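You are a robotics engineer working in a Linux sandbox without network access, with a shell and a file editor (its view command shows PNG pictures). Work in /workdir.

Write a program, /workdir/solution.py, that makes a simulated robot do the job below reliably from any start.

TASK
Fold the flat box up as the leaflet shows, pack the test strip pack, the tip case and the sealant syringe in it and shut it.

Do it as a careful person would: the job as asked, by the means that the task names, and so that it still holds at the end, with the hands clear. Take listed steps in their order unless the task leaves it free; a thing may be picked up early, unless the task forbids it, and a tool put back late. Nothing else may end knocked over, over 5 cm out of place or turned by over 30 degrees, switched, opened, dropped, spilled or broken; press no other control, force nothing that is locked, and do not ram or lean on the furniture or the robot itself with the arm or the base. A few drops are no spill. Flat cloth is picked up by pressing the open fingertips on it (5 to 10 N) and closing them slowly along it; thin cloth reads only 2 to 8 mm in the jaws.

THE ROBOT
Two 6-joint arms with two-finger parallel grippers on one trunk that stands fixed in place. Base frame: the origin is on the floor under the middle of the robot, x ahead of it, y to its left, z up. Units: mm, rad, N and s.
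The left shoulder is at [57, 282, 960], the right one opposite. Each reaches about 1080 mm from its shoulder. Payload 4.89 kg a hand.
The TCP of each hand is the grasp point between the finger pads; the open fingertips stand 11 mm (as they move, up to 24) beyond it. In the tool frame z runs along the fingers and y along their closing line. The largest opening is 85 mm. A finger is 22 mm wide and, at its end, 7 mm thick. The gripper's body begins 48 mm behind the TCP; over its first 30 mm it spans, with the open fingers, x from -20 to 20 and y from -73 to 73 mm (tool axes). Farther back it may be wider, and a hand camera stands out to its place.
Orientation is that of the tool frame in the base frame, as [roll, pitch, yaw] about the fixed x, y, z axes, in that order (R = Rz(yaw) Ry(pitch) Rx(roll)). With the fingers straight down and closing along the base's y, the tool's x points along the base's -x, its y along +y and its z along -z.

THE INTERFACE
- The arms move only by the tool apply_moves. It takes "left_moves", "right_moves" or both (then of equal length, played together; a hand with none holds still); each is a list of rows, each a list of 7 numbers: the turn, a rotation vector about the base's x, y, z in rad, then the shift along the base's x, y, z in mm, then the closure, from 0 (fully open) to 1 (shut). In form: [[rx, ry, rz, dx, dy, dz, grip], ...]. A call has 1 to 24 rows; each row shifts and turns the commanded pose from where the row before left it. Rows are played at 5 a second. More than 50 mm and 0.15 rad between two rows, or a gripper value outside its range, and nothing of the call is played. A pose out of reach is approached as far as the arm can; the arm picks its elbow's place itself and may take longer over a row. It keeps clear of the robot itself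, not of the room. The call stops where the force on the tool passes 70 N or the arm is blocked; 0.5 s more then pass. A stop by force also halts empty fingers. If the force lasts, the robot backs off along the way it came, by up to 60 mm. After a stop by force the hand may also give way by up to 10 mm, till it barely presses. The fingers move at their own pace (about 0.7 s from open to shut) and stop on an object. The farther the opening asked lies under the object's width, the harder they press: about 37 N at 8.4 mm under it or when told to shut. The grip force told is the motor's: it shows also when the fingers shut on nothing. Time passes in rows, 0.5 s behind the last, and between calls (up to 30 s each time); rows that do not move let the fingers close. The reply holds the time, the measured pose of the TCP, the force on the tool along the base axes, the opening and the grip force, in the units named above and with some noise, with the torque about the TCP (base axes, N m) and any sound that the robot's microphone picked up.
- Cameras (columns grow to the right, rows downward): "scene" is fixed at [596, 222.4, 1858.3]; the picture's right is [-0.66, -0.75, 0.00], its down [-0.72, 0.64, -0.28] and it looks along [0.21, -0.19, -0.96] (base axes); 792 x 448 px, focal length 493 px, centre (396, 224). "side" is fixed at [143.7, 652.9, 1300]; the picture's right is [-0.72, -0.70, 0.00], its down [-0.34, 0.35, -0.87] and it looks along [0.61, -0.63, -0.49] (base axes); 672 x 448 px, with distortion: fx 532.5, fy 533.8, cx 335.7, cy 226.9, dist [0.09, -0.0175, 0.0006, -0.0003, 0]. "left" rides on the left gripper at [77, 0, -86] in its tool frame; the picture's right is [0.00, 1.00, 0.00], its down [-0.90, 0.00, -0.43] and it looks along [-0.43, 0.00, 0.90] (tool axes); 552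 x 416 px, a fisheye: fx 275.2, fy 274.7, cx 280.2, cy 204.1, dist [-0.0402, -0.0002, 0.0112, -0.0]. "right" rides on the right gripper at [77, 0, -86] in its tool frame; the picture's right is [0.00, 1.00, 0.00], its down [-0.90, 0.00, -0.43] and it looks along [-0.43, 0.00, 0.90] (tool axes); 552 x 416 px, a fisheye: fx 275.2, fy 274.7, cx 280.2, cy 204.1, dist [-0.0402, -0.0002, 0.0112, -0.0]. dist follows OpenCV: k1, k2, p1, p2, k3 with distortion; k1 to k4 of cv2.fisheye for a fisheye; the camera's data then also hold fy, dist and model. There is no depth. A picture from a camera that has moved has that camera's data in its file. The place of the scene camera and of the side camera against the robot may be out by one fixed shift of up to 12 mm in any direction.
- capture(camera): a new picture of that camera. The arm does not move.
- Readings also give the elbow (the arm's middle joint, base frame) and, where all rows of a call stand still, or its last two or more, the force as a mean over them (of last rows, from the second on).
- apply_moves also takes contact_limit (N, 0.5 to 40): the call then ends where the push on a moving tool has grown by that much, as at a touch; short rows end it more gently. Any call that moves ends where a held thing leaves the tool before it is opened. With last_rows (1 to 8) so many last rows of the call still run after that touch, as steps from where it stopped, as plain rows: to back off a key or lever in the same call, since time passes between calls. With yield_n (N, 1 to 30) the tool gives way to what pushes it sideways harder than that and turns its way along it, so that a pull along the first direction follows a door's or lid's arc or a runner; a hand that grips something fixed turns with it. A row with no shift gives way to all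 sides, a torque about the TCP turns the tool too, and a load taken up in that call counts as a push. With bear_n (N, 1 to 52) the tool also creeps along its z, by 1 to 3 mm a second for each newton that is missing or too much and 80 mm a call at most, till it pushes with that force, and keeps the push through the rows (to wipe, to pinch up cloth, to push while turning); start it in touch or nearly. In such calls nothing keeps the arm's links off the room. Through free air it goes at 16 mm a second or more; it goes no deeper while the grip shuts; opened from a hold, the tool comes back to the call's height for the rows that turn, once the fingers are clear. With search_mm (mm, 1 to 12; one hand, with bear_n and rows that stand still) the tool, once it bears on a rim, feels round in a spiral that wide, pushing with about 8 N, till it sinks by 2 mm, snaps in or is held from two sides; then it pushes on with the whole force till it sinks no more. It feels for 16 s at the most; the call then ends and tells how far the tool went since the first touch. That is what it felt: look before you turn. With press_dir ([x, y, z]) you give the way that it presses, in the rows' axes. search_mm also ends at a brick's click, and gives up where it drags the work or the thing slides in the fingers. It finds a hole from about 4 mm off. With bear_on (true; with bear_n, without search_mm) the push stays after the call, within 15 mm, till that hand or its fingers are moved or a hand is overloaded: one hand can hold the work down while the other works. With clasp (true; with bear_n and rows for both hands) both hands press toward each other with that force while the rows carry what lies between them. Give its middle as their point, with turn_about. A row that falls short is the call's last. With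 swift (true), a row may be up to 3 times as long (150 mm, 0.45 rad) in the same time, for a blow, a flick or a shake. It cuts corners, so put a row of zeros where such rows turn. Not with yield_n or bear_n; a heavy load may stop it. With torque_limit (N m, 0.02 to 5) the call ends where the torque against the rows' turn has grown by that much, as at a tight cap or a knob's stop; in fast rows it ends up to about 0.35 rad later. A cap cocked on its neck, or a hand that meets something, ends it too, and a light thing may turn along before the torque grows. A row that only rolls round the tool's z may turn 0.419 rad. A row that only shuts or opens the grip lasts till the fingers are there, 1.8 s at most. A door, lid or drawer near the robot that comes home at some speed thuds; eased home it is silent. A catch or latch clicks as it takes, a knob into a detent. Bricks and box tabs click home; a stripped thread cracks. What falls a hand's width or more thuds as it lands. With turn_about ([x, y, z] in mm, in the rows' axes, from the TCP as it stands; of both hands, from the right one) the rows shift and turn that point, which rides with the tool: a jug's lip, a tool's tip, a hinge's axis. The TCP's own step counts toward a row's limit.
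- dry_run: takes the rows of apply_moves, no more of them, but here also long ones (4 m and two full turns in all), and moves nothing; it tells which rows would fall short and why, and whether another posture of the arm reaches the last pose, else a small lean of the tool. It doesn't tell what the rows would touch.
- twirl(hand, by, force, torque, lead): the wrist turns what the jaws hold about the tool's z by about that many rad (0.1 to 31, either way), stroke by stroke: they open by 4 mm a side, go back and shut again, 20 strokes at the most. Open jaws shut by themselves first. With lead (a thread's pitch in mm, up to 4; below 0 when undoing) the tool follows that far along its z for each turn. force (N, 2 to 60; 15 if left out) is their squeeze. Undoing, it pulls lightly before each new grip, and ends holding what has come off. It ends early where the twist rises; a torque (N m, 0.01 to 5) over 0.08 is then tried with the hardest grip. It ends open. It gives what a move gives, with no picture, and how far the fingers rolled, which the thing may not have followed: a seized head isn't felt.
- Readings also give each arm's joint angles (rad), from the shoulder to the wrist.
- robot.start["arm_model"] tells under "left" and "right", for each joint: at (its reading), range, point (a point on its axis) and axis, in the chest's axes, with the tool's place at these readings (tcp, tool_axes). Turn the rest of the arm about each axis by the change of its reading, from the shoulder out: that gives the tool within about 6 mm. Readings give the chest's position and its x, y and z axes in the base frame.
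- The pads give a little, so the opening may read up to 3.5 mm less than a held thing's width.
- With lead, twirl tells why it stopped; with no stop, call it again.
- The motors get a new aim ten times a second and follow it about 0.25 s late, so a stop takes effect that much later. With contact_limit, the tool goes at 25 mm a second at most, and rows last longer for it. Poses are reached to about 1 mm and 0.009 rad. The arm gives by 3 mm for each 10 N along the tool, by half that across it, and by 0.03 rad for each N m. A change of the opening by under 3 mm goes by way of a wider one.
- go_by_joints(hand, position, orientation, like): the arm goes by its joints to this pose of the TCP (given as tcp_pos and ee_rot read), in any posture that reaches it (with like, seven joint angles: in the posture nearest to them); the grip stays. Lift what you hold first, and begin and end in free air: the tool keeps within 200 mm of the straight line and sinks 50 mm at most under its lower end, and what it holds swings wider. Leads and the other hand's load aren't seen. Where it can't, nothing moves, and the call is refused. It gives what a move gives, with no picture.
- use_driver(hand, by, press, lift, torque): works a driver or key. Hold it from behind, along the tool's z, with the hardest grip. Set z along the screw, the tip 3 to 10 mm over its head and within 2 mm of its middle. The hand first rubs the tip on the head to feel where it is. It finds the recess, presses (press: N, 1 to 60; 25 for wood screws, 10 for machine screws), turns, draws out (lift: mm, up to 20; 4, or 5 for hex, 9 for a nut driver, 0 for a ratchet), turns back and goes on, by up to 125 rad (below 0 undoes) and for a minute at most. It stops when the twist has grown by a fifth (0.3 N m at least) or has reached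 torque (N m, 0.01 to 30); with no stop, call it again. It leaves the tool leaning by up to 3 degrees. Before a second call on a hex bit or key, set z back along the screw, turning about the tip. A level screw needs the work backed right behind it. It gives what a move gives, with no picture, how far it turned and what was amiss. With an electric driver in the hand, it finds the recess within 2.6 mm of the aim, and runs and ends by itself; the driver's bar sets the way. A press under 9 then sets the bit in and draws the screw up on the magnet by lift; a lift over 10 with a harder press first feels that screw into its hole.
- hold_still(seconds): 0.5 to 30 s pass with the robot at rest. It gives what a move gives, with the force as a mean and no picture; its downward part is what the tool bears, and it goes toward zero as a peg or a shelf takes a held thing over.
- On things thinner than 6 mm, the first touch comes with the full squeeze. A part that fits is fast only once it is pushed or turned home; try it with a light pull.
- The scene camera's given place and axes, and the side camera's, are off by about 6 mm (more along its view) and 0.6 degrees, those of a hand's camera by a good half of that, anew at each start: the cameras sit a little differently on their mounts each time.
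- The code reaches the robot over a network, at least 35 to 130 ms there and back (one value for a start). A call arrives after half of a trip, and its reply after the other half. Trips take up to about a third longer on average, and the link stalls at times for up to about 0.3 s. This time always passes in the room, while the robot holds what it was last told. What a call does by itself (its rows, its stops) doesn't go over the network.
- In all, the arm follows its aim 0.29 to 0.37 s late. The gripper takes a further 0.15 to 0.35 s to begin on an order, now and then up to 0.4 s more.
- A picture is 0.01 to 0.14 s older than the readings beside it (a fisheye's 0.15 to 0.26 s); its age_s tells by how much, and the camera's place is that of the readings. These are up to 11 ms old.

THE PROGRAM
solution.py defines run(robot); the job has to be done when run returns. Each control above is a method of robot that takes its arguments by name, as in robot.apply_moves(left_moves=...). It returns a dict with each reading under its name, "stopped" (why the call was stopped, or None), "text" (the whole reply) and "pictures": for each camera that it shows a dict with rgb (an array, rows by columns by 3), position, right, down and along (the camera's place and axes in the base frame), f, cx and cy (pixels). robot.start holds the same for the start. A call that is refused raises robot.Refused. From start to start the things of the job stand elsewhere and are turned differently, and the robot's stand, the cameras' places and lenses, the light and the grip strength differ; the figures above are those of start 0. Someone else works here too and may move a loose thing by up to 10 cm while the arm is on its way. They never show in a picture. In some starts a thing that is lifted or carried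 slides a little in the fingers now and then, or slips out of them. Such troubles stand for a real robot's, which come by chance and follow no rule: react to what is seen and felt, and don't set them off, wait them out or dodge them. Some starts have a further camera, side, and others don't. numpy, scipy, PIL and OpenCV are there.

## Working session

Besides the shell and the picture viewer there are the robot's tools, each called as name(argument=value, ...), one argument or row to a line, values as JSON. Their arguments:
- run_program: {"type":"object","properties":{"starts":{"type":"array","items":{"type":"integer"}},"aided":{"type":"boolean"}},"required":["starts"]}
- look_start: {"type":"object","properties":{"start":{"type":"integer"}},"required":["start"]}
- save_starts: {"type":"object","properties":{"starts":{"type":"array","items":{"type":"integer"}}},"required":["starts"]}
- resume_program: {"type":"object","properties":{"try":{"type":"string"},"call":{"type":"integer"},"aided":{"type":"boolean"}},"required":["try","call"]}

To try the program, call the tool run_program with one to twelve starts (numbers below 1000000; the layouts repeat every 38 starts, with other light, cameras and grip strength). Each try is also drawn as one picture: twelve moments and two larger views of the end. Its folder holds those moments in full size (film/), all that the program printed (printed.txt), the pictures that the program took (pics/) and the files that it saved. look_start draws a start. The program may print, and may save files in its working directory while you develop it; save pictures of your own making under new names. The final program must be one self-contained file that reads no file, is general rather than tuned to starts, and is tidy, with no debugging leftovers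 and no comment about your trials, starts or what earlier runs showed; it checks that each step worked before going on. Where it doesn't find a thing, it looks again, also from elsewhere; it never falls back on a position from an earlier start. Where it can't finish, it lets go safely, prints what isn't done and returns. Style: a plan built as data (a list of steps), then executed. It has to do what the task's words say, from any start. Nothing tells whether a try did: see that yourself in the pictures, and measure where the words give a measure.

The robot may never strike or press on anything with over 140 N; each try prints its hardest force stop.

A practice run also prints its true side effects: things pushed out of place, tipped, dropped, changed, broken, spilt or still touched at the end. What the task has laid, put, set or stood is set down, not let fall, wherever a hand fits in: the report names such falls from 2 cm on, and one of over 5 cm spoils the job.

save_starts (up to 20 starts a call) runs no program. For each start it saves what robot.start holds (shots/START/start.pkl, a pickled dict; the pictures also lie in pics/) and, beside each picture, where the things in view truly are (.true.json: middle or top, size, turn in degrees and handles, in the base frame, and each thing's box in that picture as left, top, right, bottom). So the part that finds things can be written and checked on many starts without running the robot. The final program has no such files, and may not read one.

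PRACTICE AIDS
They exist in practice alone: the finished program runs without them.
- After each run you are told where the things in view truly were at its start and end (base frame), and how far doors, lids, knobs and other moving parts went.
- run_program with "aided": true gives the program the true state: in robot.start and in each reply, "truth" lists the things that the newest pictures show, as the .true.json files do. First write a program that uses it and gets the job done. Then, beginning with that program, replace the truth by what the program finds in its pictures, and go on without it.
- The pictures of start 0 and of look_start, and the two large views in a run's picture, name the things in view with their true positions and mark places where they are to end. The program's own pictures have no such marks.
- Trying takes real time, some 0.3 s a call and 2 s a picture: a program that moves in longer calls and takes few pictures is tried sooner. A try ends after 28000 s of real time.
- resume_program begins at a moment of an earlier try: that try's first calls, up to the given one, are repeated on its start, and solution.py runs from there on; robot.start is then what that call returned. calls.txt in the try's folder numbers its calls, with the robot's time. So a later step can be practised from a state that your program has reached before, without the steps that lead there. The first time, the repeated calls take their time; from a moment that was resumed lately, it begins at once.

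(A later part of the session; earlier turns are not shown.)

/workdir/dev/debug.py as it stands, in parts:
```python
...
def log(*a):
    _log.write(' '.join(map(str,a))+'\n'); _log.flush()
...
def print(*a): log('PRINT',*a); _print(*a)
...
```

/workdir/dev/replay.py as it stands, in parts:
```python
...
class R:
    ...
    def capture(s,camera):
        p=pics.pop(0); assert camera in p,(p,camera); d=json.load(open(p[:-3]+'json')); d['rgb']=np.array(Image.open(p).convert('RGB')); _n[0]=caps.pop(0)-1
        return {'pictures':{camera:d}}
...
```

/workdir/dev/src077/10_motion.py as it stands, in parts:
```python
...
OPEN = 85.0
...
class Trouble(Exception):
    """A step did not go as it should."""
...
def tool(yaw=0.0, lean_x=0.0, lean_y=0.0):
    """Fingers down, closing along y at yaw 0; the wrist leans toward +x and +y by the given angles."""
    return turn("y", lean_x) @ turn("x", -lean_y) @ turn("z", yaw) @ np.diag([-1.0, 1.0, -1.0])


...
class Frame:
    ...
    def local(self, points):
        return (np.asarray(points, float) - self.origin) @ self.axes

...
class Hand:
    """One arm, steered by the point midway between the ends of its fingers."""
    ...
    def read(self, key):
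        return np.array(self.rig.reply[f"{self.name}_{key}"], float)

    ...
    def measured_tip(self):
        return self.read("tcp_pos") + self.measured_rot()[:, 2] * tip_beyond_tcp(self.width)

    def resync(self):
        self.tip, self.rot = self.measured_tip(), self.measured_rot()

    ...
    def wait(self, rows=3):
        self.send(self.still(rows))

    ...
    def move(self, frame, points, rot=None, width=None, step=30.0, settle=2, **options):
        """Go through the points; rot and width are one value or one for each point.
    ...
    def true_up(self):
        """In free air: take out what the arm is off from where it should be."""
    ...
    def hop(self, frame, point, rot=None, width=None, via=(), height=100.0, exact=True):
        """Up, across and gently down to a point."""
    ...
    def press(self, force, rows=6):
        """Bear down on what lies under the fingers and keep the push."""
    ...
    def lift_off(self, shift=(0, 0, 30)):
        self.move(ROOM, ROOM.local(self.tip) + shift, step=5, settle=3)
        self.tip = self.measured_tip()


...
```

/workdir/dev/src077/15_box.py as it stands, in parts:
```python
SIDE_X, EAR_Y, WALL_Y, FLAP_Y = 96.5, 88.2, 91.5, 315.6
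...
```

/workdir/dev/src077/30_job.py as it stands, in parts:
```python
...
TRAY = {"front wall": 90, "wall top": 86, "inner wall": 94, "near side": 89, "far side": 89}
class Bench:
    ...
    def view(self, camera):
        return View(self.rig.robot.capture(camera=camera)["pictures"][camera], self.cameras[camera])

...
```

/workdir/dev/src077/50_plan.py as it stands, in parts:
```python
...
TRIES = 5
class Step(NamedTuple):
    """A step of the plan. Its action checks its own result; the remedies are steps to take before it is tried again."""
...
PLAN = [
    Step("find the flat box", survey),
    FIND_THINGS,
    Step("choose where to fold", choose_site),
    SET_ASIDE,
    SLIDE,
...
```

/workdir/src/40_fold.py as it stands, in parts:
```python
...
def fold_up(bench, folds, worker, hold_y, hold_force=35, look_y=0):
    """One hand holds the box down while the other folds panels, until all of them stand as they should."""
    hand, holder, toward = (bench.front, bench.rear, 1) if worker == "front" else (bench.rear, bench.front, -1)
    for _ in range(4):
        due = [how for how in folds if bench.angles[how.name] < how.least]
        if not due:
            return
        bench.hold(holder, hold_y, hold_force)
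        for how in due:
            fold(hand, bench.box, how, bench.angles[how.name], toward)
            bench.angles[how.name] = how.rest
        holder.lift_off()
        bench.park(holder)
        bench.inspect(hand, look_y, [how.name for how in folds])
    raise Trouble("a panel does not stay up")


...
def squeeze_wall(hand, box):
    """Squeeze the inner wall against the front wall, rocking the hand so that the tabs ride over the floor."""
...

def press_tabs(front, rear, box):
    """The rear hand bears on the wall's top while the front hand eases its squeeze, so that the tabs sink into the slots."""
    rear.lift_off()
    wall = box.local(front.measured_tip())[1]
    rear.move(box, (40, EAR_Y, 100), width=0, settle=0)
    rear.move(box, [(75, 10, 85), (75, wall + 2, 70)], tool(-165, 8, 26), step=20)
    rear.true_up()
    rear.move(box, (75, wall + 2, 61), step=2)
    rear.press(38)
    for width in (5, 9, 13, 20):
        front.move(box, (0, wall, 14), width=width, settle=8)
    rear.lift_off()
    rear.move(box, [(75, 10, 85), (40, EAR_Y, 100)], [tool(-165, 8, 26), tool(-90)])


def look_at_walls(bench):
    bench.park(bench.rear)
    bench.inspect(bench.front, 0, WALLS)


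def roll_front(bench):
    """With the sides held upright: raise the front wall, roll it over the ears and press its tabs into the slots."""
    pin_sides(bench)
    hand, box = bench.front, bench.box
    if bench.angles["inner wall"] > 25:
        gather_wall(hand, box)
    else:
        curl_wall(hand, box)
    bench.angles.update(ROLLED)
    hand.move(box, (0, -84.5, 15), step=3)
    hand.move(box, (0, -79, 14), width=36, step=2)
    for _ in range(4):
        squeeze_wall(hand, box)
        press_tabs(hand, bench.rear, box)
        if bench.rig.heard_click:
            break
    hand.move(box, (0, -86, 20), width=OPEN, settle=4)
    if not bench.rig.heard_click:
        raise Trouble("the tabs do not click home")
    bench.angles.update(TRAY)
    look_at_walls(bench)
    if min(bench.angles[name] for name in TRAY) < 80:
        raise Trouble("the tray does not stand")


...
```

```bash
cd /workdir && cat runs/088*/log.txt | cut -c1-120 | tail -n +14; for d in runs/057* runs/063*; do python3 - $d <<'E'
import sys
s=dict(eval(l) for l in open(sys.argv[1]+'/states.txt')).get(9)
if s: print(sys.argv[1][5:],[round(v) for v in s['box']],s['n'],end=' | ')
E
done
```

```text
#286 743s r -1,-81,16 F -1,1,4 w49 IW=45 WT=98 
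#287 745s r -1,-77,14 F 0,1,3 w36 box=(662,-19,741,-1,0) IW=48 
#288 747s r -1,-79,14 F 1,-3,4 w31 box=(662,-17,743,0,1) IW=60 LBE=94 RBE=94 
#289 749s r -0,-83,15 F -0,-4,7 w14 box=(662,-12,742,0,1) IW=110 WT=70 LFE=90 LBE=99 RBE=98 
#290 752s r -1,-82,13 F -0,3,2 w11 box=(662,-12,742,0,0) 
#291 754s r -1,-84,12 F 1,3,0 w9 box=(662,-15,741,0,0) LBE=96 RBE=95 
#292 756s r -1,-87,12 F -1,-2,7 w10 box=(662,-19,742,0,0) IW=112 WT=68 LBE=92 RBE=91 
#293 758s r -1,-85,12 F -1,1,-1 w9 box=(662,-16,742,-1,0) IW=110 WT=70 LBE=95 RBE=94 
#294 759s l 0,87,44 F -0,-1,5 w86 box=(662,-16,742,0,0) LBE=92 RBE=90 RS=89 !! stopped in row 5 (left hand): the held th
#295 760s l 0,87,45 F -1,-0,5 w85 box=(662,-16,741,0,0) 
#296 763s l -0,88,64 F 0,0,1 w85 box=(662,-16,742,0,0) LS=89 
#297 764s l 39,88,100 F -0,-0,-1 w0 
#298 768s l 75,-83,71 F 0,-1,-0 w0 
#299 770s l 75,-83,69 F 1,-0,-1 w0 
#300 771s l 75,-82,70 F -0,-0,-1 w0 
#301 773s l 75,-83,61 F -0,-0,0 w0 
#302 775s l 76,-83,56 F -10,7,37 w0 box=(662,-16,743,-1,1) 
#303 777s l 75,-77,43 F -4,11,35 w0 box=(663,-18,743,-2,1) IW=107 WT=73 
#304 779s l 75,-75,40 F 2,2,6 w0 box=(663,-17,742,-1,0) WT=75 
#305 781s r -1,-86,12 F -1,-6,-0 w10 box=(664,-17,742,-2,0) 
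#306 785s r -1,-87,12 F 1,-0,-1 w10 box=(665,-18,741,-3,0) IW=105 
#307 787s r -1,-87,12 F 1,0,-1 w13 
#308 790s r -1,-83,13 F 1,-0,0 w20 box=(666,-18,741,-3,0) 
#309 793s l 70,-77,36 F -1,-1,1 w0 IW=103 
#310 797s l 40,88,100 F -0,0,0 w0 
#311 799s r -1,-78,13 F 1,-0,1 w29 box=(666,-12,741,-3,0) 
#312 801s r -1,-80,16 F 1,2,6 w13 box=(664,-9,743,-1,1) IW=106 
#313 804s r -1,-81,16 F 0,2,5 w10 box=(663,-12,743,-1,1) IW=110 WT=70 
#314 806s r -1,-84,13 F -0,0,-2 w9 box=(663,-16,742,0,0) 
#315 808s r -1,-85,13 F 0,-1,-1 w9 box=(662,-16,748,0,4) BW=-2 
#316 810s r -2,-84,13 F 1,1,0 w9 box=(662,-16,742,0,0) BW=0 
#317 812s l 40,87,130 F 0,-1,-0 w0 box=(662,-15,742,0,0) 
#318 813s l 40,90,99 F 1,0,0 w0 
#319 818s l 76,-82,71 F -0,0,-0 w0 
#320 819s l 76,-82,70 F -1,1,-0 w0 
#321 821s l 76,-82,60 F -1,0,0 w0 
#322 823s l 78,-79,53 F -3,8,30 w0 box=(662,-16,743,0,1) BW=-2 
#323 825s l 78,-76,43 F -4,10,36 w0 box=(664,-17,743,-1,1) IW=108 WT=72 
#324 827s l 74,-73,28 F 1,1,-2 w0 box=(663,-16,742,-1,0) BW=0 
#325 829s r -1,-85,13 F -1,-6,1 w10 box=(665,-16,742,-2,0) 
#326 833s r -2,-86,13 F -0,-1,1 w10 box=(666,-17,741,-3,0) IW=106 WT=74 
#327 835s r -1,-85,13 F -0,-1,-0 w13 box=(666,-17,742,-3,0) 
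#328 838s r -1,-83,14 F -0,-1,-0 w20 
#329 841s l 73,-76,36 F 1,-0,-1 w0 box=(666,-18,742,-3,0) 
#330 845s l 39,89,100 F -0,-0,-0 w0 
#331 847s r -1,-79,14 F 0,-0,-0 w28 box=(666,-13,741,-3,0) 
#332 849s r -1,-81,16 F 1,1,5 w14 box=(663,-11,743,-1,1) 
#333 851s r -0,-82,16 F -1,0,4 w10 box=(663,-13,743,-1,1) IW=110 WT=70 
#334 854s r -1,-85,14 F -1,0,1 w9 box=(662,-16,742,-1,0) IW=112 
#335 855s r -1,-86,14 F -0,1,-0 w9 box=(663,-17,748,-1,4) WT=68 BW=-2 
#336 857s r -1,-85,13 F -0,0,1 w9 box=(662,-16,742,-1,0) BW=0 
#337 860s l 40,88,130 F -0,-0,0 w0 
#338 861s l 40,89,100 F 0,-0,0 w0 
#339 865s l 74,-82,70 F 0,0,2 w0 
#340 867s l 76,-83,70 F 1,1,1 w0 
#341 869s l 76,-84,61 F -0,1,0 w0 
#342 871s l 77,-84,56 F -8,4,37 w0 box=(662,-16,743,-1,1) 
#343 873s l 77,-82,54 F -1,6,35 w0 IW=110 WT=70 
#344 874s l 76,-77,43 F 0,1,1 w0 box=(664,-18,743,-2,1) !! stopped in row 4 (left hand): the force on the tool passed it
#345 876s r -1,-86,13 F -3,-0,-0 w10 box=(664,-18,742,-2,0) 
#346 879s r -1,-86,13 F 1,-1,0 w10 IW=106 WT=74 
#347 882s r -2,-86,13 F 0,-0,1 w14 IW=104 
#348 885s r -2,-86,14 F -1,0,0 w20 
#349 887s l 76,-77,73 F -0,-0,1 w0 
#350 891s l 40,88,98 F -0,0,1 w0 
#351 894s r -2,-81,13 F -1,-0,0 w29 box=(664,-15,742,-2,0) 
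#352 896s r -1,-82,16 F -0,1,4 w14 box=(664,-12,743,-1,1) IW=107 
#353 898s r -1,-84,16 F -0,2,5 w10 box=(664,-15,743,-1,1) IW=110 WT=70 
#354 900s r -1,-87,13 F 0,-0,-1 w9 box=(664,-18,742,-1,0) 
#355 902s r -1,-88,13 F -0,1,1 w9 box=(664,-18,749,-1,4) IW=112 BW=-2 
#356 904s r -0,-86,13 F -0,0,-1 w9 box=(664,-18,742,-1,0) 
#357 906s l 40,88,129 F 0,-0,0 w0 
#358 907s l 40,88,100 F 0,-0,-1 w0 
#359 912s l 75,-85,70 F 0,0,-0 w0 
#360 914s l 75,-85,61 F -0,-0,1 w0 
#361 916s l 78,-82,51 F -2,8,29 w0 box=(665,-18,744,-1,1) IW=110 
#362 918s l 76,-79,17 F 1,7,4 w0 box=(667,-20,743,-3,1) 
#363 919s l 75,-78,5 F -14,7,35 w0 box=(667,-19,742,-2,0) BW=0 
#364 922s r 0,-88,12 F 6,-2,-4 w9 box=(667,-20,742,-2,0) 
#365 926s r -0,-88,12 F 1,-1,0 w9 box=(667,-20,741,-2,0) 
#366 929s r 1,-88,12 F -0,0,0 w13 box=(668,-20,741,-2,0) 
#367 932s r -1,-87,13 F 1,0,-1 w20 IW=108 
#368 934s l 76,-79,15 F 0,-0,-1 w0 box=(667,-21,742,-2,0) WT=72 
#369 939s l 39,88,100 F 1,0,-1 w0 
#370 942s r -1,-86,20 F -1,-1,1 w85 
PRINT roll the front wall over into its slots: the tabs do not click home
#371 943s l 39,88,101 F -1,0,-0 w0 
#372 945s l 39,87,130 F -0,0,-1 w0 
#373 947s r -1,-87,19 F -0,1,1 w85 
#374 949s r -1,-87,50 F -1,-1,-1 w85 
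#375 951s l 39,87,240 F -1,1,0 w0 
#376 955s l 34,450,241 F -0,-0,0 w85 
#377 957s r -2,-87,240 F 1,0,0 w85 
#378 960s r 40,-411,239 F -0,0,-0 w85 
#379 964s r -2,44,200 F -1,-1,0 w85 
#380 cap right 
#381 968s r 39,-1,198 F 0,-0,1 w85 
#382 cap right 
FIT#382 666.9 -20.8 -2.2 q0.62 {'near side': 90, 'far side': 85, 'front wall': 56} true (667, -21, 742, -2, 0)
ANG near side 88.0
ANG far side 88.0
ANG front wall 89.0
FIT#382 667.3 -20.7 -2.1 q0.98 {'near side': 89, 'far side': 90, 'front wall': 89} true (667, -21, 742, -2, 0)
#383 970s r 33,2,238 F 0,-0,-1 w85 
#384 973s r 46,-408,238 F -1,0,-0 w85 
#385 976s l -0,70,102 F -0,-1,0 w85 
#386 981s l 2,70,11 F -0,-1,0 w85 
#387 982s l -0,70,8 F -1,0,0 w85 
#388 984s l -1,70,3 F 1,1,2 w85 box=(667,-21,741,-2,0) 
#389 986s l -1,70,2 F -10,1,34 w86 
#390 988s l -1,70,2 F -2,1,34 w86 
#391 991s r 41,-163,196 F -0,-0,-0 w85 
#392 cap right 
FIT#392 666.7 -22.0 -2.1 q0.90  true (667, -21, 741, -2, 0)
#393 996s r -115,-51,100 F 0,-0,0 w56 IW=106 
#394 1000s r -116,-52,22 F 0,0,-1 w56 
#395 1002s r -115,-50,24 F -1,-1,-0 w56 
#396 1004s r -82,-48,25 F -0,-1,-0 w56 
#397 1006s r -96,-50,25 F -0,1,-0 w9 
#398 1008s r -97,-49,24 F -1,1,0 w3 
#399 1011s l -4,71,14 F 0,-0,0 w85 box=(668,-21,741,-2,0) WT=74 
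#400 1012s l -5,71,99 F -1,-0,0 w85 box=(668,-21,742,-2,0) 
#401 1017s l -1,88,101 F -0,0,1 w85 IW=104 
#402 1020s l -1,88,57 F -0,-0,0 w85 
#403 1022s l -1,88,46 F 1,0,2 w85 box=(668,-21,741,-2,0) 
#404 1024s l -1,88,46 F 0,-1,1 w85 
#405 1025s l -1,88,46 F -1,0,0 w85 
#406 1026s l -1,88,46 F 1,0,1 w85 
#407 1028s l -1,88,46 F 1,0,1 w85 
#408 1030s l -1,87,45 F -2,0,9 w86 
#409 1032s r -96,-49,24 F 0,1,-0 w30 LS=92 
#410 1033s r -95,-51,108 F -1,-0,-0 w30 
#411 1036s r -99,-150,108 F 0,-0,-0 w30 WT=76 
#412 1037s r -98,-149,201 F -0,0,1 w30 
#413 1041s r 40,-130,201 F -0,0,-0 w85 RS=92 
#414 cap right 
ANG near side 92.0
ANG far side 92.0
#415 1043s r -1,-124,131 F 1,-2,0 w85 
#416 1047s r 0,-124,66 F -1,-1,1 w85 
#417 1051s r 0,-59,66 F 1,-2,-0 w85 box=(668,-21,742,-2,0) 
#418 1053s r -0,-64,61 F -0,-1,-0 w70 box=(668,-19,741,-2,0) 
#419 1055s r -0,-70,56 F -0,0,0 w54 box=(668,-17,741,-2,0) LBE=95 RBE=93 
#420 1058s r -0,-71,48 F 0,0,-0 w48 
#421 1060s r -1,-79,39 F -0,1,0 w48 
#422 1063s r -1,-84,16 F 1,-1,0 w48 
#423 1065s r -0,-79,14 F 0,-1,-0 w36 
#424 1067s r 0,-81,14 F 0,-3,-1 w28 box=(668,-16,742,-2,0) 
#425 1069s r 0,-80,16 F -1,1,5 w14 box=(669,-11,742,-2,1) LBE=100 RBE=99 
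#426 1071s r -0,-81,17 F -1,3,4 w10 box=(668,-13,742,-2,0) IW=117 WT=63 LBE=98 RBE=96 
#427 1074s r -0,-84,15 F -1,3,3 w9 box=(668,-17,741,-2,0) IW=119 WT=60 LBE=94 RBE=92 
#428 1075s r 0,-88,15 F 3,0,-2 w9 box=(668,-21,742,-2,0) LBE=89 RBE=88 
#429 1077s r 0,-86,15 F -0,-3,-1 w10 box=(668,-19,742,-2,0) IW=117 WT=63 LBE=91 RBE=90 
#430 1079s l -1,88,45 F 0,1,4 w85 box=(668,-18,742,-2,0) !! stopped in row 5 (left hand): the held thing left the tool; 
#431 1080s l -1,88,45 F 1,0,4 w85 
#432 1083s l 0,86,73 F 0,-0,-0 w85 
#433 1085s l 40,88,100 F -1,0,0 w0 
#434 1089s l 75,-84,71 F 1,-1,0 w0 
#435 1090s l 75,-83,70 F -0,-1,1 w0 
#436 1092s l 75,-84,69 F -0,0,-0 w0 
#437 1094s l 75,-84,60 F 0,1,-0 w0 
#438 1096s l 76,-84,57 F -11,4,36 w0 box=(668,-18,743,-2,1) 
#439 1098s l 75,-80,52 F 1,9,29 w0 box=(669,-18,743,-2,1) IW=115 WT=65 
#440 1100s l 72,-77,16 F 1,8,4 w0 box=(670,-20,742,-3,0) RS=89 LS=89 
#441 1103s r 1,-88,14 F 1,-7,-3 w10 box=(673,-20,742,-4,0) 
#442 1106s r 1,-88,14 F -2,-1,-1 w10 box=(673,-21,741,-4,0) IW=113 WT=67 
#443 1109s r 1,-87,15 F 1,-0,-0 w13 
#444 1112s r 0,-85,16 F -1,-0,0 w20 
#445 1114s l 71,-79,29 F 0,1,-1 w0 box=(682,-23,741,-10,0) IW=101 
#446 1119s l 39,88,100 F 1,-0,-0 w0 box=(681,-23,741,-10,0) 
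#447 1122s r 0,-80,16 F -0,-0,2 w29 box=(679,-15,741,-8,0) IW=98 
#448 1124s r 1,-82,17 F 1,0,3 w15 box=(673,-13,742,-3,1) IW=110 WT=70 
#449 1126s r 1,-83,16 F 0,0,4 w11 box=(672,-15,742,-3,0) IW=114 WT=65 
#450 1128s r 0,-86,16 F -0,1,2 w9 box=(670,-19,742,-2,0) IW=116 
#451 1130s r 1,-87,16 F 1,-0,-0 w9 box=(671,-18,747,-2,4) BW=-2 
#452 1132s r 1,-86,16 F -1,-0,0 w9 box=(671,-19,742,-2,0) BW=0 
#453 1134s l 39,89,130 F 0,-0,0 w0 
#454 1135s l 40,87,100 F 0,1,1 w0 
#455 1140s l 74,-85,71 F -0,0,0 w0 
#456 1141s l 75,-84,70 F 0,1,-0 w0 
#457 1143s l 76,-85,60 F -0,-0,0 w0 
#458 1145s l 76,-85,56 F -9,2,37 w0 box=(671,-19,743,-2,1) 
#459 1147s l 76,-85,56 F -2,1,37 w0 box=(671,-19,742,-2,0) 
#460 1150s r 1,-88,15 F 3,-8,-0 w10 box=(674,-21,743,-4,1) IW=96 WT=85 BW=-2 !! heard: click, click
#461 1153s r 3,-90,15 F 1,-3,1 w11 box=(680,-23,742,-7,0) IW=88 WT=93 BW=0 
#462 1156s r 2,-89,14 F -1,-0,1 w14 box=(681,-24,741,-8,0) WT=91 
#463 1158s r 0,-86,15 F 0,0,-0 w20 box=(681,-24,742,-8,0) 
#464 1161s l 73,-84,50 F 1,0,-0 w0 
#465 1165s l 40,88,99 F 1,-1,0 w0 box=(681,-24,741,-8,0) 
#466 1167s r 1,-85,21 F -0,-0,1 w85 
#467 1169s l 39,90,239 F -0,-0,-0 w0 
#468 1173s l 16,452,240 F -0,1,0 w85 
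#469 1175s r 0,-84,201 F 0,-0,-0 w85 
#470 1179s r 1,46,201 F -0,1,-0 w85 
#471 cap right 
#472 1183s r 41,2,201 F 0,-0,1 w85 
#473 cap right 
FIT#473 663.3 -21.9 -8.0 q0.55 {'near side': 109, 'far side': 67, 'front wall': 89} true (681, -24, 741, -8, 0)
ANG near side 112.0
ANG far side 67.0
ANG front wall 89.0
FIT#473 680.5 -23.2 -7.9 q0.79 {'near side': 102, 'far side': 90, 'front wall': 88} true (681, -24, 741, -8, 0)
PRINT The box is folded, packed and shut.
057_start100 [666, -149, -2, 1] 276 | 057_start92 [569, -128, 0, 1] 244 | 057_start93 [565, -140, -1, 1] 244 | 057_start94 [711, -89, 0, 1] 252 | 057_start95 [660, -43, -2, 1] 255 | 057_start97 [661, -149, 0, 1] 256 | 057_start98 [618, -100, 0, 1] 218 | 057_start99 [666, 150, -1, -1] 250 | 063_start101 [615, 89, -1, -1] 248 | 063_start102 [614, -71, -1, 1] 225 | 063_start103 [613, -111, 0, 1] 230 | 063_start104 [665, -91, 1, 1] 245 | 063_start105 [663, -101, 0, 1] 217 | 063_start106 [617, -149, 1, 1] 266 | 063_start78 [572, -149, 0, 1] 247 | 063_start94 [712, -89, 0, 1] 219 | 
```

```bash
cd /workdir && cat > /tmp/x.txt <<'E'
def part(bench):
    front,rear,box=bench.front,bench.rear,bench.box
    front.width=0; front.resync(); rear.width=OPEN; rear.resync()
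    rear.lift_off()
    wall = box.local(front.measured_tip())[1]
    rear.move(box, (40, EAR_Y, 100), width=0, settle=0)
    rear.move(box, [(60, 10, 85), (60, wall + 30, 60), (60, wall + 18, 16)], tool(-175, 0, 40), step=20)
    rear.true_up()
    rear.move(box, (60, wall + 10, 10), step=2)
    rear.press(10)
    bench.rig.robot.capture(camera='side'); bench.view(rear.name)
    front.move(box, (0, wall, 15), width=30, settle=4)
    front.move(box, (-15, wall, 80))
    front.hop(box, (-40, wall, 64), tool(90), 0, height=80)
    front.move(box, (-40, wall, 55), step=2)
    front.press(35, rows=22)
    rear.wait()
    front.lift_off()
    rear.lift_off((0,10,30))
PLAN[9]=Step(PLAN[9].title,part); TRIES=1
E
X="$(cat /tmp/x.txt)" dev/mk 077_start7725 9 9
```

```text
/workdir/runs/077_start7725 call 274
```

resume_program(
  try="081_start7725",
  call=357,
  aided=true,
)

```text
start 7725: the program ran to its end; ended at 881 s after 23 calls; force stops 0; side effects: kit box inner is still touched; picture: runs/089_start7725/film.png
truly, at the start (base frame, mm): flat box middle [732.0, 67.0, 741.0], turned 22.0 degrees; test strip pack middle [727.0, 541.0, 749.0], turned -67.0 degrees; flat box inside top [732.0, 68.0, 743.0], turned 22.0 degrees; tip case middle [869.0, -220.0, 750.0], turned 119.0 degrees; sealant syringe middle [667.0, -239.0, 750.0], turned 26.0 degrees; flat box left front ear middle [663.0, -88.0, 741.0], turned to -0.0 degrees (shut 90.0, open 0.0); flat box inner wall middle [797.0, -95.0, 741.0], turned to -0.0 degrees (shut 90.0, open 0.0); flat box wall top middle [787.0, -69.0, 741.0], turned to -0.0 degrees (shut 90.0, open 0.0); flat box left lid wing middle [541.0, 241.0, 741.0], turned to 0.0 degrees (shut 90.0, open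 0.0); flat box front wall middle [776.0, -42.0, 741.0], turned to -0.0 degrees (shut 90.0, open 0.0); flat box left back ear middle [575.0, 130.0, 741.0], turned to 0.0 degrees (shut 90.0, open 0.0); flat box left side middle [619.0, 21.0, 741.0], turned to 0.0 degrees (shut 90.0, open 0.0); flat box lid middle [647.0, 280.0, 741.0], turned to 0.0 degrees (shut 90.0, open 0.0); flat box back wall middle [688.0, 176.0, 741.0], turned to -0.0 degrees (shut 90.0, open 0.0); flat box lid flap middle [606.0, 379.0, 741.0], turned to 0.0 degrees (shut 90.0, open 0.0); flat box right front ear middle [889.0, 3.0, 741.0], turned to -0.0 degrees (shut 90.0, open 0.0)
truly, at the end (base frame, mm): flat box middle [663.0, -44.0, 741.0], turned -2.0 degrees; test strip pack middle [727.0, 541.0, 749.0], turned -67.0 degrees; flat box inside top [663.0, -43.0, 743.0], turned -2.0 degrees; tip case middle [796.0, -305.0, 750.0], turned -180.0 degrees; sealant syringe middle [666.0, -305.0, 750.0], turned 90.0 degrees; flat box right side middle [763.0, -48.0, 767.0], turned to 83.1 degrees (shut 90.0, open 0.0); flat box inner wall middle [661.0, -111.0, 788.0], turned to 72.5 degrees (shut 90.0, open 0.0); flat box wall top middle [660.0, -137.0, 795.0], turned to 42.6 degrees (shut 90.0, open 0.0); flat box left front ear middle [590.0, -131.0, 770.0], turned to 89.0 degrees (shut 90.0, open 0.0); flat box front wall middle [660.0, -137.0, 767.0], turned to 86.7 degrees (shut 90.0, open 0.0); flat box left side middle [564.0, -41.0, 767.0], turned to 83.1 degrees (shut 90.0, open 0.0); flat box right back ear middle [738.0, 41.0, 770.0], turned to 89.6 degrees (shut 90.0, open 0.0); flat box back wall middle [668.0, 73.0, 741.0], turned to -0.0 degrees (shut 90.0, open 0.0);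 flat box left back ear middle [595.0, 46.0, 770.0], turned to 91.6 degrees (shut 90.0, open 0.0); flat box lid middle [672.0, 185.0, 741.0], turned to -0.0 degrees (shut 90.0, open 0.0); flat box right lid wing middle [784.0, 184.0, 742.0], turned to 0.1 degrees (shut 90.0, open 0.0)
truly, parts that move: flat box left front ear turns from 90 (shut) to 0 (open) degrees: -0 at the start, -0 to 89 on the way, 89 at the end; flat box inner wall turns from 90 (shut) to 0 (open) degrees: -0 at the start, -0 to 117.3 on the way, 72.5 at the end; flat box wall top turns from 90 (shut) to 0 (open) degrees: -0 at the start, -0 to 70 on the way, 42.6 at the end; flat box left lid wing turns from 90 (shut) to 0 (open) degrees: 0 at the start, 0 to 0.1 on the way, 0.1 at the end; flat box front wall turns from 90 (shut) to 0 (open) degrees: -0 at the start, -0 to 90.4 on the way, 86.7 at the end; flat box left back ear turns from 90 (shut) to 0 (open) degrees: 0 at the start, 0 to 92.7 on the way, 91.6 at the end; flat box left side turns from 90 (shut) to 0 (open) degrees: 0 at the start, 0 to 91.8 on the way, 83.1 at the end; flat box lid turns from 90 (shut) to 0 (open) degrees: 0 at the start, -0.1 to 0.1 on the way, -0 at the end
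The box is folded, packed and shut.
```

```bash
cd /workdir && cat runs/089*/log.txt | cut -c1-130 | tail -n +7
```

```text
#279 841s l 0,87,61 F -1,-0,-1 w85 
#280 843s l 40,89,101 F 0,-0,-1 w0 
#281 848s l 61,-68,16 F -0,1,1 w0 
#282 849s l 60,-67,16 F -0,-0,1 w0 
#283 852s l 59,-75,10 F 0,-1,-0 w0 
#284 854s l 59,-75,5 F -2,1,10 w0 
#285 855s l 59,-75,5 F 2,-0,9 w0 
#286 cap side 
#287 cap left 
#288 858s r 0,-86,16 F -0,0,1 w30 box=(662,-17,741,0,0) IW=114 RS=88 LS=88 
#289 859s r -16,-86,81 F -0,0,-0 w30 
#290 863s r -41,-87,80 F 0,-0,1 w0 
#291 865s r -41,-86,64 F 0,0,1 w0 
#292 867s r -40,-86,57 F -0,2,3 w0 
#293 872s r -40,-86,55 F -8,-3,34 w0 WT=70 IW=108 
#294 874s r -40,-86,55 F -1,-0,34 w0 
#295 876s l 59,-75,5 F -1,1,10 w0 
#296 878s r -42,-87,69 F -1,0,0 w0 
#297 881s l 59,-65,30 F -1,1,1 w0 box=(663,-44,741,-2,0) RS=83 IW=73 WT=43 FW=87 LS=83 
PRINT The box is folded, packed and shut.
```

```bash
cd /workdir && sed -i 's/(60, wall + 10, 10)/(60, wall + 6, 8)/; /capture/d' /tmp/x.txt && X="$(cat /tmp/x.txt)" dev/mk 077_start7725 9 9
```

```text
/workdir/runs/077_start7725 call 274
```

resume_program(
  try="081_start7725",
  call=357,
  aided=true,
)

```text
start 7725: the program ran to its end; ended at 884 s after 23 calls; force stops 0; side effects: none; picture: runs/090_start7725/film.png
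truly, at the start (base frame, mm): flat box middle [732.0, 67.0, 741.0], turned 22.0 degrees; test strip pack middle [727.0, 541.0, 749.0], turned -67.0 degrees; flat box inside top [732.0, 68.0, 743.0], turned 22.0 degrees; tip case middle [869.0, -220.0, 750.0], turned 119.0 degrees; sealant syringe middle [667.0, -239.0, 750.0], turned 26.0 degrees; flat box left front ear middle [663.0, -88.0, 741.0], turned to -0.0 degrees (shut 90.0, open 0.0); flat box inner wall middle [797.0, -95.0, 741.0], turned to -0.0 degrees (shut 90.0, open 0.0); flat box wall top middle [787.0, -69.0, 741.0], turned to -0.0 degrees (shut 90.0, open 0.0); flat box left lid wing middle [541.0, 241.0, 741.0], turned to 0.0 degrees (shut 90.0, open 0.0); flat box front wall middle [776.0, -42.0, 741.0], turned to -0.0 degrees (shut 90.0, open 0.0); flat box left back ear middle [575.0, 130.0, 741.0], turned to 0.0 degrees (shut 90.0, open 0.0); flat box left side middle [619.0, 21.0, 741.0], turned to 0.0 degrees (shut 90.0, open 0.0); flat box lid middle [647.0, 280.0, 741.0], turned to 0.0 degrees (shut 90.0, open 0.0); flat box back wall middle [688.0, 176.0, 741.0], turned to -0.0 degrees (shut 90.0, open 0.0); flat box lid flap middle [606.0, 379.0, 741.0], turned to 0.0 degrees (shut 90.0, open 0.0); flat box right front ear middle [889.0, 3.0, 741.0], turned to -0.0 degrees (shut 90.0, open 0.0)
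truly, at the end (base frame, mm): flat box middle [662.0, -18.0, 741.0], turned -1.0 degrees; test strip pack middle [727.0, 541.0, 749.0], turned -67.0 degrees; flat box inside top [662.0, -16.0, 743.0], turned -1.0 degrees; tip case middle [796.0, -305.0, 750.0], turned -180.0 degrees; sealant syringe middle [666.0, -305.0, 750.0], turned 90.0 degrees; flat box wall top middle [661.0, -106.0, 793.0], turned to 86.8 degrees (shut 90.0, open 0.0); flat box inner wall middle [661.0, -102.0, 768.0], turned to 92.4 degrees (shut 90.0, open 0.0); flat box right side middle [759.0, -19.0, 767.0], turned to 89.0 degrees (shut 90.0, open 0.0); flat box front wall middle [661.0, -110.0, 767.0], turned to 89.4 degrees (shut 90.0, open 0.0); flat box left side middle [565.0, -16.0, 767.0], turned to 89.0 degrees (shut 90.0, open 0.0); flat box right back ear middle [732.0, 70.0, 767.0], turned to 89.8 degrees (shut 90.0, open 0.0); flat box back wall middle [664.0, 99.0, 741.0], turned to 0.0 degrees (shut 90.0, open 0.0); flat box left back ear middle [595.0, 70.0, 767.0], turned to 91.7 degrees (shut 90.0, open 0.0); flat box lid middle [665.0, 211.0, 741.0], turned to -0.0 degrees (shut 90.0, open 0.0); flat box right lid wing middle [777.0, 213.0, 742.0], turned to 0.1 degrees (shut 90.0, open 0.0); flat box left lid wing middle [553.0, 216.0, 742.0], turned to 0.1 degrees (shut 90.0, open 0.0)
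truly, parts that move: flat box left front ear turns from 90 (shut) to 0 (open) degrees: -0 at the start, -0 to -0 on the way, -0 at the end; flat box inner wall turns from 90 (shut) to 0 (open) degrees: -0 at the start, -0 to 117.3 on the way, 92.4 at the end; flat box wall top turns from 90 (shut) to 0 (open) degrees: -0 at the start, -0 to 88 on the way, 86.8 at the end; flat box left lid wing turns from 90 (shut) to 0 (open) degrees: 0 at the start, 0 to 0.1 on the way, 0.1 at the end; flat box front wall turns from 90 (shut) to 0 (open) degrees: -0 at the start, -0 to 90.5 on the way, 89.4 at the end; flat box left back ear turns from 90 (shut) to 0 (open) degrees: 0 at the start, 0 to 92.7 on the way, 91.7 at the end; flat box left side turns from 90 (shut) to 0 (open) degrees: 0 at the start, 0 to 91.8 on the way, 89 at the end; flat box lid turns from 90 (shut) to 0 (open) degrees: 0 at the start, -0.1 to 0.1 on the way, -0 at the end
The box is folded, packed and shut.
```

```bash
cd /workdir && cat runs/090*/log.txt | cut -c1-130 | tail -n +9
```

```text
#281 848s l 61,-68,16 F -0,1,1 w0 
#282 849s l 60,-68,17 F -0,-0,1 w0 
#283 852s l 60,-79,10 F 0,4,2 w0 box=(663,-19,742,-1,0) 
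#284 854s l 60,-79,5 F -4,5,11 w0 box=(663,-19,741,-1,0) 
#285 856s l 59,-78,5 F 2,1,8 w0 box=(663,-18,742,-1,0) 
#286 858s r -0,-86,16 F -0,-2,0 w30 box=(663,-18,741,-1,0) WT=64 RS=88 LS=88 
#287 860s r -16,-86,81 F 1,-0,1 w30 
#288 864s r -41,-86,80 F 1,0,-0 w0 
#289 865s r -41,-86,64 F -0,1,1 w0 
#290 867s r -40,-86,64 F 0,-0,0 w0 
#291 869s r -40,-85,56 F -1,-0,2 w0 IW=115 
#292 874s r -40,-84,54 F -8,-0,36 w0 WT=87 IW=94 !! heard: click, click
#293 876s r -40,-84,54 F -2,-2,35 w0 
#294 878s r -40,-84,54 F -1,1,36 w0 
#295 879s l 59,-78,5 F 3,1,9 w0 IW=92 
#296 881s r -43,-85,67 F -0,0,0 w0 
#297 884s l 58,-68,28 F 1,1,1 w0 box=(662,-18,741,-1,0) 
PRINT The box is folded, packed and shut.
```

```bash
cd /workdir && python3 - <<'E'
p='src/40_fold.py'; s=open(p).read()
def cut(a,b,new):
    global s
    i=s.index(a); j=s.index(b,i); s=s[:i]+new+s[j:]
cut('def press_tabs(','def look_at_walls','''def seat_tabs(bench):
    """The rear hand chocks the squeezed wall at its foot, so that the front hand can let go and press the tabs home.

    Returns whether they clicked; if not, the front hand is astride the wall again.
    """
    front, rear, box, slant = bench.front, bench.rear, bench.box, tool(-175, 0, 40)
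    rear.lift_off()
    wall = box.local(front.measured_tip())[1]
    way_in = [(40, EAR_Y, 100), (60, 10, 85), (60, wall + 30, 60), (60, wall + 18, 16)]
    rots = [tool(-90), slant, slant, slant]
    rear.move(box, way_in, rots, 0, step=20)
    rear.true_up()
    rear.move(box, (60, wall + 6, 8), step=2)
    rear.press(10)
    front.move(box, (0, wall, 15), width=30, settle=4)
    front.move(box, (-15, wall, 80))
    front.hop(box, (-40, wall, 64), tool(90), 0, height=80)
    front.move(box, (-40, wall, 55), step=2)
    front.press(38, rows=22)
    front.lift_off()
    if not bench.rig.heard_click:
        front.move(box, (-40, wall, 80), tool(), 30)
        front.hop(box, (0, wall, 14), height=80)
    rear.lift_off(box.axes @ (0, 12, 14))
    rear.move(box, way_in[2::-1], rots[2::-1], step=20)
    return bench.rig.heard_click


''')
cut('''    for _ in range(4):
        squeeze_wall(hand, box)''','''    bench.angles.update(TRAY)''','''    for _ in range(4):
        squeeze_wall(hand, box)
        if seat_tabs(bench):
            break
    else:
        hand.move(box, (0, -86, 20), width=OPEN, settle=4)
        raise Trouble("the tabs do not click home")
''')
open(p,'w').write(s)
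E
cat > /tmp/x.txt <<'E'
_ps=pin_sides
def pin_sides(bench):
    global pin_sides; pin_sides=_ps
    bench.front.width=OPEN; bench.front.resync(); bench.rear.width=OPEN; bench.rear.resync()
_pr=Hand.press; _skip=[1]
def press(self,force,rows=6):
    if force==10: log('J',self.read('joint angles')*57.3)
    if rows==22 and _skip: _skip.pop(); log('PRINT skip press'); return
    return _pr(self,force,rows)
Hand.press=press
E
X="$(cat /tmp/x.txt)" dev/mk 077_start7725 9 9
```

```text
/workdir/runs/077_start7725 call 274
```

resume_program(
  try="077_start7725",
  call=307,
  aided=true,
)

```text
start 7725: the program ran to its end; ended at 885 s after 72 calls; force stops 0; side effects: none; picture: runs/091_start7725/film.png
truly, at the start (base frame, mm): flat box middle [732.0, 67.0, 741.0], turned 22.0 degrees; test strip pack middle [727.0, 541.0, 749.0], turned -67.0 degrees; flat box inside top [732.0, 68.0, 743.0], turned 22.0 degrees; tip case middle [869.0, -220.0, 750.0], turned 119.0 degrees; sealant syringe middle [667.0, -239.0, 750.0], turned 26.0 degrees; flat box left front ear middle [663.0, -88.0, 741.0], turned to -0.0 degrees (shut 90.0, open 0.0); flat box inner wall middle [797.0, -95.0, 741.0], turned to -0.0 degrees (shut 90.0, open 0.0); flat box wall top middle [787.0, -69.0, 741.0], turned to -0.0 degrees (shut 90.0, open 0.0); flat box left lid wing middle [541.0, 241.0, 741.0], turned to 0.0 degrees (shut 90.0, open 0.0); flat box front wall middle [776.0, -42.0, 741.0], turned to -0.0 degrees (shut 90.0, open 0.0); flat box left back ear middle [575.0, 130.0, 741.0], turned to 0.0 degrees (shut 90.0, open 0.0); flat box left side middle [619.0, 21.0, 741.0], turned to 0.0 degrees (shut 90.0, open 0.0); flat box lid middle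 [647.0, 280.0, 741.0], turned to 0.0 degrees (shut 90.0, open 0.0); flat box back wall middle [688.0, 176.0, 741.0], turned to -0.0 degrees (shut 90.0, open 0.0); flat box lid flap middle [606.0, 379.0, 741.0], turned to 0.0 degrees (shut 90.0, open 0.0); flat box right front ear middle [889.0, 3.0, 741.0], turned to -0.0 degrees (shut 90.0, open 0.0)
truly, at the end (base frame, mm): flat box middle [661.0, -16.0, 741.0], turned -1.0 degrees; test strip pack middle [727.0, 541.0, 749.0], turned -67.0 degrees; flat box inside top [661.0, -14.0, 743.0], turned -1.0 degrees; tip case middle [796.0, -305.0, 750.0], turned -180.0 degrees; sealant syringe middle [666.0, -305.0, 750.0], turned 90.0 degrees; flat box wall top middle [660.0, -104.0, 793.0], turned to 88.5 degrees (shut 90.0, open 0.0); flat box right side middle [758.0, -17.0, 767.0], turned to 89.1 degrees (shut 90.0, open 0.0); flat box inner wall middle [660.0, -100.0, 768.0], turned to 90.7 degrees (shut 90.0, open 0.0); flat box right back ear middle [731.0, 71.0, 767.0], turned to 89.5 degrees (shut 90.0, open 0.0); flat box front wall middle [660.0, -108.0, 767.0], turned to 89.4 degrees (shut 90.0, open 0.0); flat box left side middle [564.0, -14.0, 767.0], turned to 89.1 degrees (shut 90.0, open 0.0); flat box left front ear middle [592.0, -103.0, 767.0], turned to 89.6 degrees (shut 90.0, open 0.0); flat box left back ear middle [594.0, 73.0, 767.0], turned to 91.6 degrees (shut 90.0, open 0.0); flat box back wall middle [663.0, 102.0, 741.0], turned to 0.0 degrees (shut 90.0, open 0.0); flat box lid flap middle [667.0, 321.0, 742.0], turned to 0.0 degrees (shut 90.0, open 0.0); flat box lid middle [665.0, 213.0, 741.0], turned to -0.0 degrees (shut 90.0, open 0.0)
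truly, parts that move: flat box left front ear turns from 90 (shut) to 0 (open) degrees: -0 at the start, -0 to 91.8 on the way, 89.6 at the end; flat box inner wall turns from 90 (shut) to 0 (open) degrees: -0 at the start, -0 to 111.5 on the way, 90.7 at the end; flat box wall top turns from 90 (shut) to 0 (open) degrees: -0 at the start, -0 to 98.1 on the way, 88.5 at the end; flat box left lid wing turns from 90 (shut) to 0 (open) degrees: 0 at the start, 0 to 0.2 on the way, 0.2 at the end; flat box front wall turns from 90 (shut) to 0 (open) degrees: -0 at the start, -0 to 90.6 on the way, 89.4 at the end; flat box left back ear turns from 90 (shut) to 0 (open) degrees: 0 at the start, 0 to 99.5 on the way, 91.6 at the end; flat box left side turns from 90 (shut) to 0 (open) degrees: 0 at the start, 0 to 92 on the way, 89.1 at the end; flat box lid turns from 90 (shut) to 0 (open) degrees: 0 at the start, -1 to 0.2 on the way, -0 at the end
The box is folded, packed and shut.
```

```bash
cd /workdir && cat runs/091*/log.txt | cut -c1-110 | tail -n +20 | grep -E "=|^J|PRINT|FIT|!!" | head -50
```

```text
#292 756s r -1,-86,12 F 1,-0,-5 w10 box=(662,-18,742,0,0) IW=111 WT=69 LBE=92 RBE=92 
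#293 758s r -1,-85,12 F -1,-3,-1 w9 box=(662,-16,742,0,0) IW=109 WT=72 LBE=95 RBE=94 
#294 760s l -0,87,46 F 0,-0,5 w86 LBE=92 RBE=90 LS=89 RS=88 !! stopped in row 5 (left hand): the held thing le
#295 761s l -0,87,45 F 1,-0,4 w86 box=(662,-15,742,0,0) 
#299 773s l 60,-77,10 F -0,4,2 w0 box=(663,-17,742,-1,0) 
J [  17.1   56.     0.    77.4  147.    51.6 -153.5]
#301 777s l 61,-76,5 F -2,2,11 w0 box=(663,-16,742,-1,0) 
#302 779s r -1,-82,14 F -1,-2,1 w30 box=(663,-16,741,-1,0) IW=106 
#308 791s r -40,-84,56 F 0,1,2 w0 WT=74 
PRINT skip press
#315 807s l 60,-65,14 F 1,0,-0 w0 box=(662,-14,741,-1,0) 
#317 816s r -0,-80,13 F -0,1,-0 w28 box=(663,-14,741,-1,0) 
#318 818s r 0,-81,16 F -1,2,5 w14 box=(663,-11,743,-1,1) 
#319 820s r 0,-83,16 F -0,1,4 w10 box=(663,-14,743,-1,1) IW=110 WT=70 
#320 822s r -0,-85,13 F -0,0,-0 w9 box=(661,-17,742,0,0) 
#321 824s r 0,-87,14 F -0,-1,0 w9 box=(662,-17,748,0,4) IW=112 BW=-2 
#322 826s r 0,-86,13 F 0,0,-1 w9 box=(662,-17,742,0,0) BW=0 
#327 839s l 61,-78,9 F -1,4,2 w0 box=(662,-18,742,-1,0) 
J [  17.3   56.2    0.    77.   147.    52.  -153.6]
#328 841s l 62,-78,5 F -4,4,10 w0 box=(663,-18,742,-1,0) 
#329 843s l 62,-78,5 F 1,1,9 w0 box=(662,-18,742,-1,0) 
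#330 845s r -0,-85,15 F 0,-1,1 w30 box=(662,-17,741,-1,0) IW=110 
#332 850s r -41,-86,80 F 0,1,1 w0 box=(662,-18,741,-1,0) 
#334 854s r -41,-85,56 F -2,0,3 w0 WT=72 IW=108 
#335 860s r -40,-84,53 F -9,0,37 w0 WT=90 IW=91 !! heard: click, click
#338 866s l 60,-66,13 F -0,-1,1 w0 box=(661,-16,741,-1,0) WT=88 
FIT#346 661.6 -15.7 -0.8 q0.98 {'near side': 90, 'far side': 91, 'front wall': 89} true (661, -16, 741, -1, 0)
FIT#346 661.5 -15.7 -0.8 q0.98 {'near side': 90, 'far side': 91, 'front wall': 89} true (661, -16, 741, -1, 0)
PRINT The box is folded, packed and shut.
```

```bash
cd /workdir && cat > /tmp/x.txt <<'E'
_pr=Hand.press
def press(self,force,rows=6):
    if force==10: log('J',self.read('joint angles')*57.3)
    return _pr(self,force,rows)
Hand.press=press
E
X="$(cat /tmp/x.txt)" dev/mk 063_start101 9 9
```

```text
/workdir/runs/063_start101 call 248
```

resume_program(
  try="063_start101",
  call=248,
  aided=true,
)

```text
start 101: the program ran to its end; ended at 762 s after 80 calls; force stops 0; side effects: none; picture: runs/092_start101/film.png
truly, at the start (base frame, mm): flat box middle [714.0, 100.0, 741.0], turned 168.0 degrees; test strip pack middle [606.0, 385.0, 749.0], turned 45.0 degrees; flat box inside top [714.0, 99.0, 743.0], turned 168.0 degrees; tip case middle [835.0, -339.0, 750.0], turned 33.0 degrees; sealant syringe middle [567.0, -320.0, 750.0], turned -65.0 degrees; flat box right side middle [594.0, 125.0, 741.0], turned to 0.0 degrees (shut 90.0, open 0.0); flat box right front ear middle [619.0, 240.0, 741.0], turned to -0.0 degrees (shut 90.0, open 0.0); flat box lid flap middle [644.0, -229.0, 741.0], turned to 0.0 degrees (shut 90.0, open 0.0); flat box right back ear middle [571.0, 11.0, 741.0], turned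 to 0.0 degrees (shut 90.0, open 0.0); flat box front wall middle [738.0, 215.0, 741.0], turned to -0.0 degrees (shut 90.0, open 0.0); flat box wall top middle [744.0, 243.0, 741.0], turned to -0.0 degrees (shut 90.0, open 0.0); flat box left lid wing middle [776.0, -151.0, 741.0], turned to 0.0 degrees (shut 90.0, open 0.0); flat box lid middle [667.0, -124.0, 741.0], turned to 0.0 degrees (shut 90.0, open 0.0); flat box inner wall middle [750.0, 271.0, 741.0], turned to -0.0 degrees (shut 90.0, open 0.0); flat box back wall middle [690.0, -15.0, 741.0], turned to -0.0 degrees (shut 90.0, open 0.0); flat box right lid wing middle [556.0, -104.0, 741.0], turned to 0.0 degrees (shut 90.0, open 0.0)
truly, at the end (base frame, mm): flat box middle [615.0, 84.0, 742.0], turned 180.0 degrees; test strip pack middle [606.0, 385.0, 749.0], turned 45.0 degrees; flat box inside top [615.0, 82.0, 743.0], turned 180.0 degrees; tip case middle [835.0, -339.0, 750.0], turned 33.0 degrees; sealant syringe middle [611.0, -350.0, 750.0], turned -90.0 degrees; flat box wall top middle [615.0, 172.0, 793.0], turned to 88.7 degrees (shut 90.0, open 0.0); flat box left side middle [712.0, 83.0, 767.0], turned to 89.1 degrees (shut 90.0, open 0.0); flat box left front ear middle [683.0, 172.0, 767.0], turned to 89.6 degrees (shut 90.0, open 0.0); flat box inner wall middle [615.0, 169.0, 768.0], turned to 90.5 degrees (shut 90.0, open 0.0); flat box front wall middle [615.0, 176.0, 767.0], turned to 89.4 degrees (shut 90.0, open 0.0); flat box left back ear middle [683.0, -4.0, 767.0], turned to 90.3 degrees (shut 90.0, open 0.0); flat box right front ear middle [548.0, 173.0, 767.0], turned to 89.6 degrees (shut 90.0, open 0.0); flat box right side middle [518.0, 84.0, 767.0], turned to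 89.1 degrees (shut 90.0, open 0.0); flat box right back ear middle [546.0, -3.0, 767.0], turned to 91.2 degrees (shut 90.0, open 0.0); flat box back wall middle [614.0, -33.0, 742.0], turned to -0.0 degrees (shut 90.0, open 0.0); flat box lid flap middle [613.0, -253.0, 741.0], turned to 0.0 degrees (shut 90.0, open 0.0)
truly, parts that move: flat box right side turns from 90 (shut) to 0 (open) degrees: 0 at the start, -0.1 to 92 on the way, 89.1 at the end; flat box right front ear turns from 90 (shut) to 0 (open) degrees: -0 at the start, -0 to 156.6 on the way, 89.6 at the end; flat box lid flap turns from 90 (shut) to 0 (open) degrees: 0 at the start, 0 to 0 on the way, 0 at the end; flat box right back ear turns from 90 (shut) to 0 (open) degrees: 0 at the start, -0.1 to 157.4 on the way, 91.2 at the end; flat box front wall turns from 90 (shut) to 0 (open) degrees: -0 at the start, -0 to 90.5 on the way, 89.4 at the end; flat box wall top turns from 90 (shut) to 0 (open) degrees: -0 at the start, -0 to 98.3 on the way, 88.7 at the end; flat box left lid wing turns from 90 (shut) to 0 (open) degrees: 0 at the start, -0.1 to 0.1 on the way, 0.1 at the end; flat box lid turns from 90 (shut) to 0 (open) degrees: 0 at the start, -0.1 to 0.3 on the way, 0 at the end
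The box is folded, packed and shut.
```

```bash
cd /workdir && grep -B5 -A16 "^J" runs/092*/log.txt | cut -c1-100; tail -2 runs/092*/log.txt;  X="$(cat /tmp/x.txt)" dev/mk 063_start78 9 9
```

```text
#304 705s r 0,89,74 F -0,0,-1 w85 
#305 710s r 62,-67,17 F 0,-1,0 w0 
#306 711s r 62,-67,17 F -1,-1,1 w0 
#307 713s r 60,-66,16 F 0,0,-0 w0 
#308 715s r 59,-77,9 F 1,5,1 w0 box=(615,87,742,179,0) 
J [  23.6   56.4    0.    78.3  153.9   54.2 -144.5]
#309 717s r 60,-77,5 F -2,6,10 w0 box=(616,87,742,180,0) WT=72 
#310 719s r 60,-77,5 F 1,2,11 w0 box=(616,86,742,180,0) 
#311 721s l 1,-84,16 F 1,-2,0 w30 box=(616,86,741,180,0) 
#312 722s l -16,-84,81 F 1,-0,1 w30 IW=107 
#313 726s l -40,-82,81 F 0,-1,1 w0 
#314 728s l -41,-83,66 F 0,-1,-1 w0 
#315 730s l -40,-85,64 F -0,-0,1 w0 
#316 732s l -40,-85,56 F 0,-1,3 w0 WT=74 
#317 737s l -40,-84,53 F -11,-1,38 w0 WT=90 IW=91 !! heard: click, click
#318 738s l -40,-84,53 F -1,0,39 w0 
#319 741s l -44,-85,67 F -0,-1,1 w0 
#320 743s r 58,-64,13 F 0,0,0 w0 box=(615,84,742,180,0) 
#321 748s r 40,87,99 F -0,-0,0 w0 
#322 750s r 40,87,240 F 1,-0,-1 w0 
#323 754s r 42,519,239 F -0,-1,0 w85 
#324 756s l -43,-87,200 F 0,0,0 w0 
FIT#328 615.7 84.0 -0.3 q0.98 {'near side': 90, 'far side': 90, 'front wall': 88} true (615, 84, 742, 180, 0)
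PRINT The box is folded, packed and shut./workdir/runs/063_start78 call 247
```

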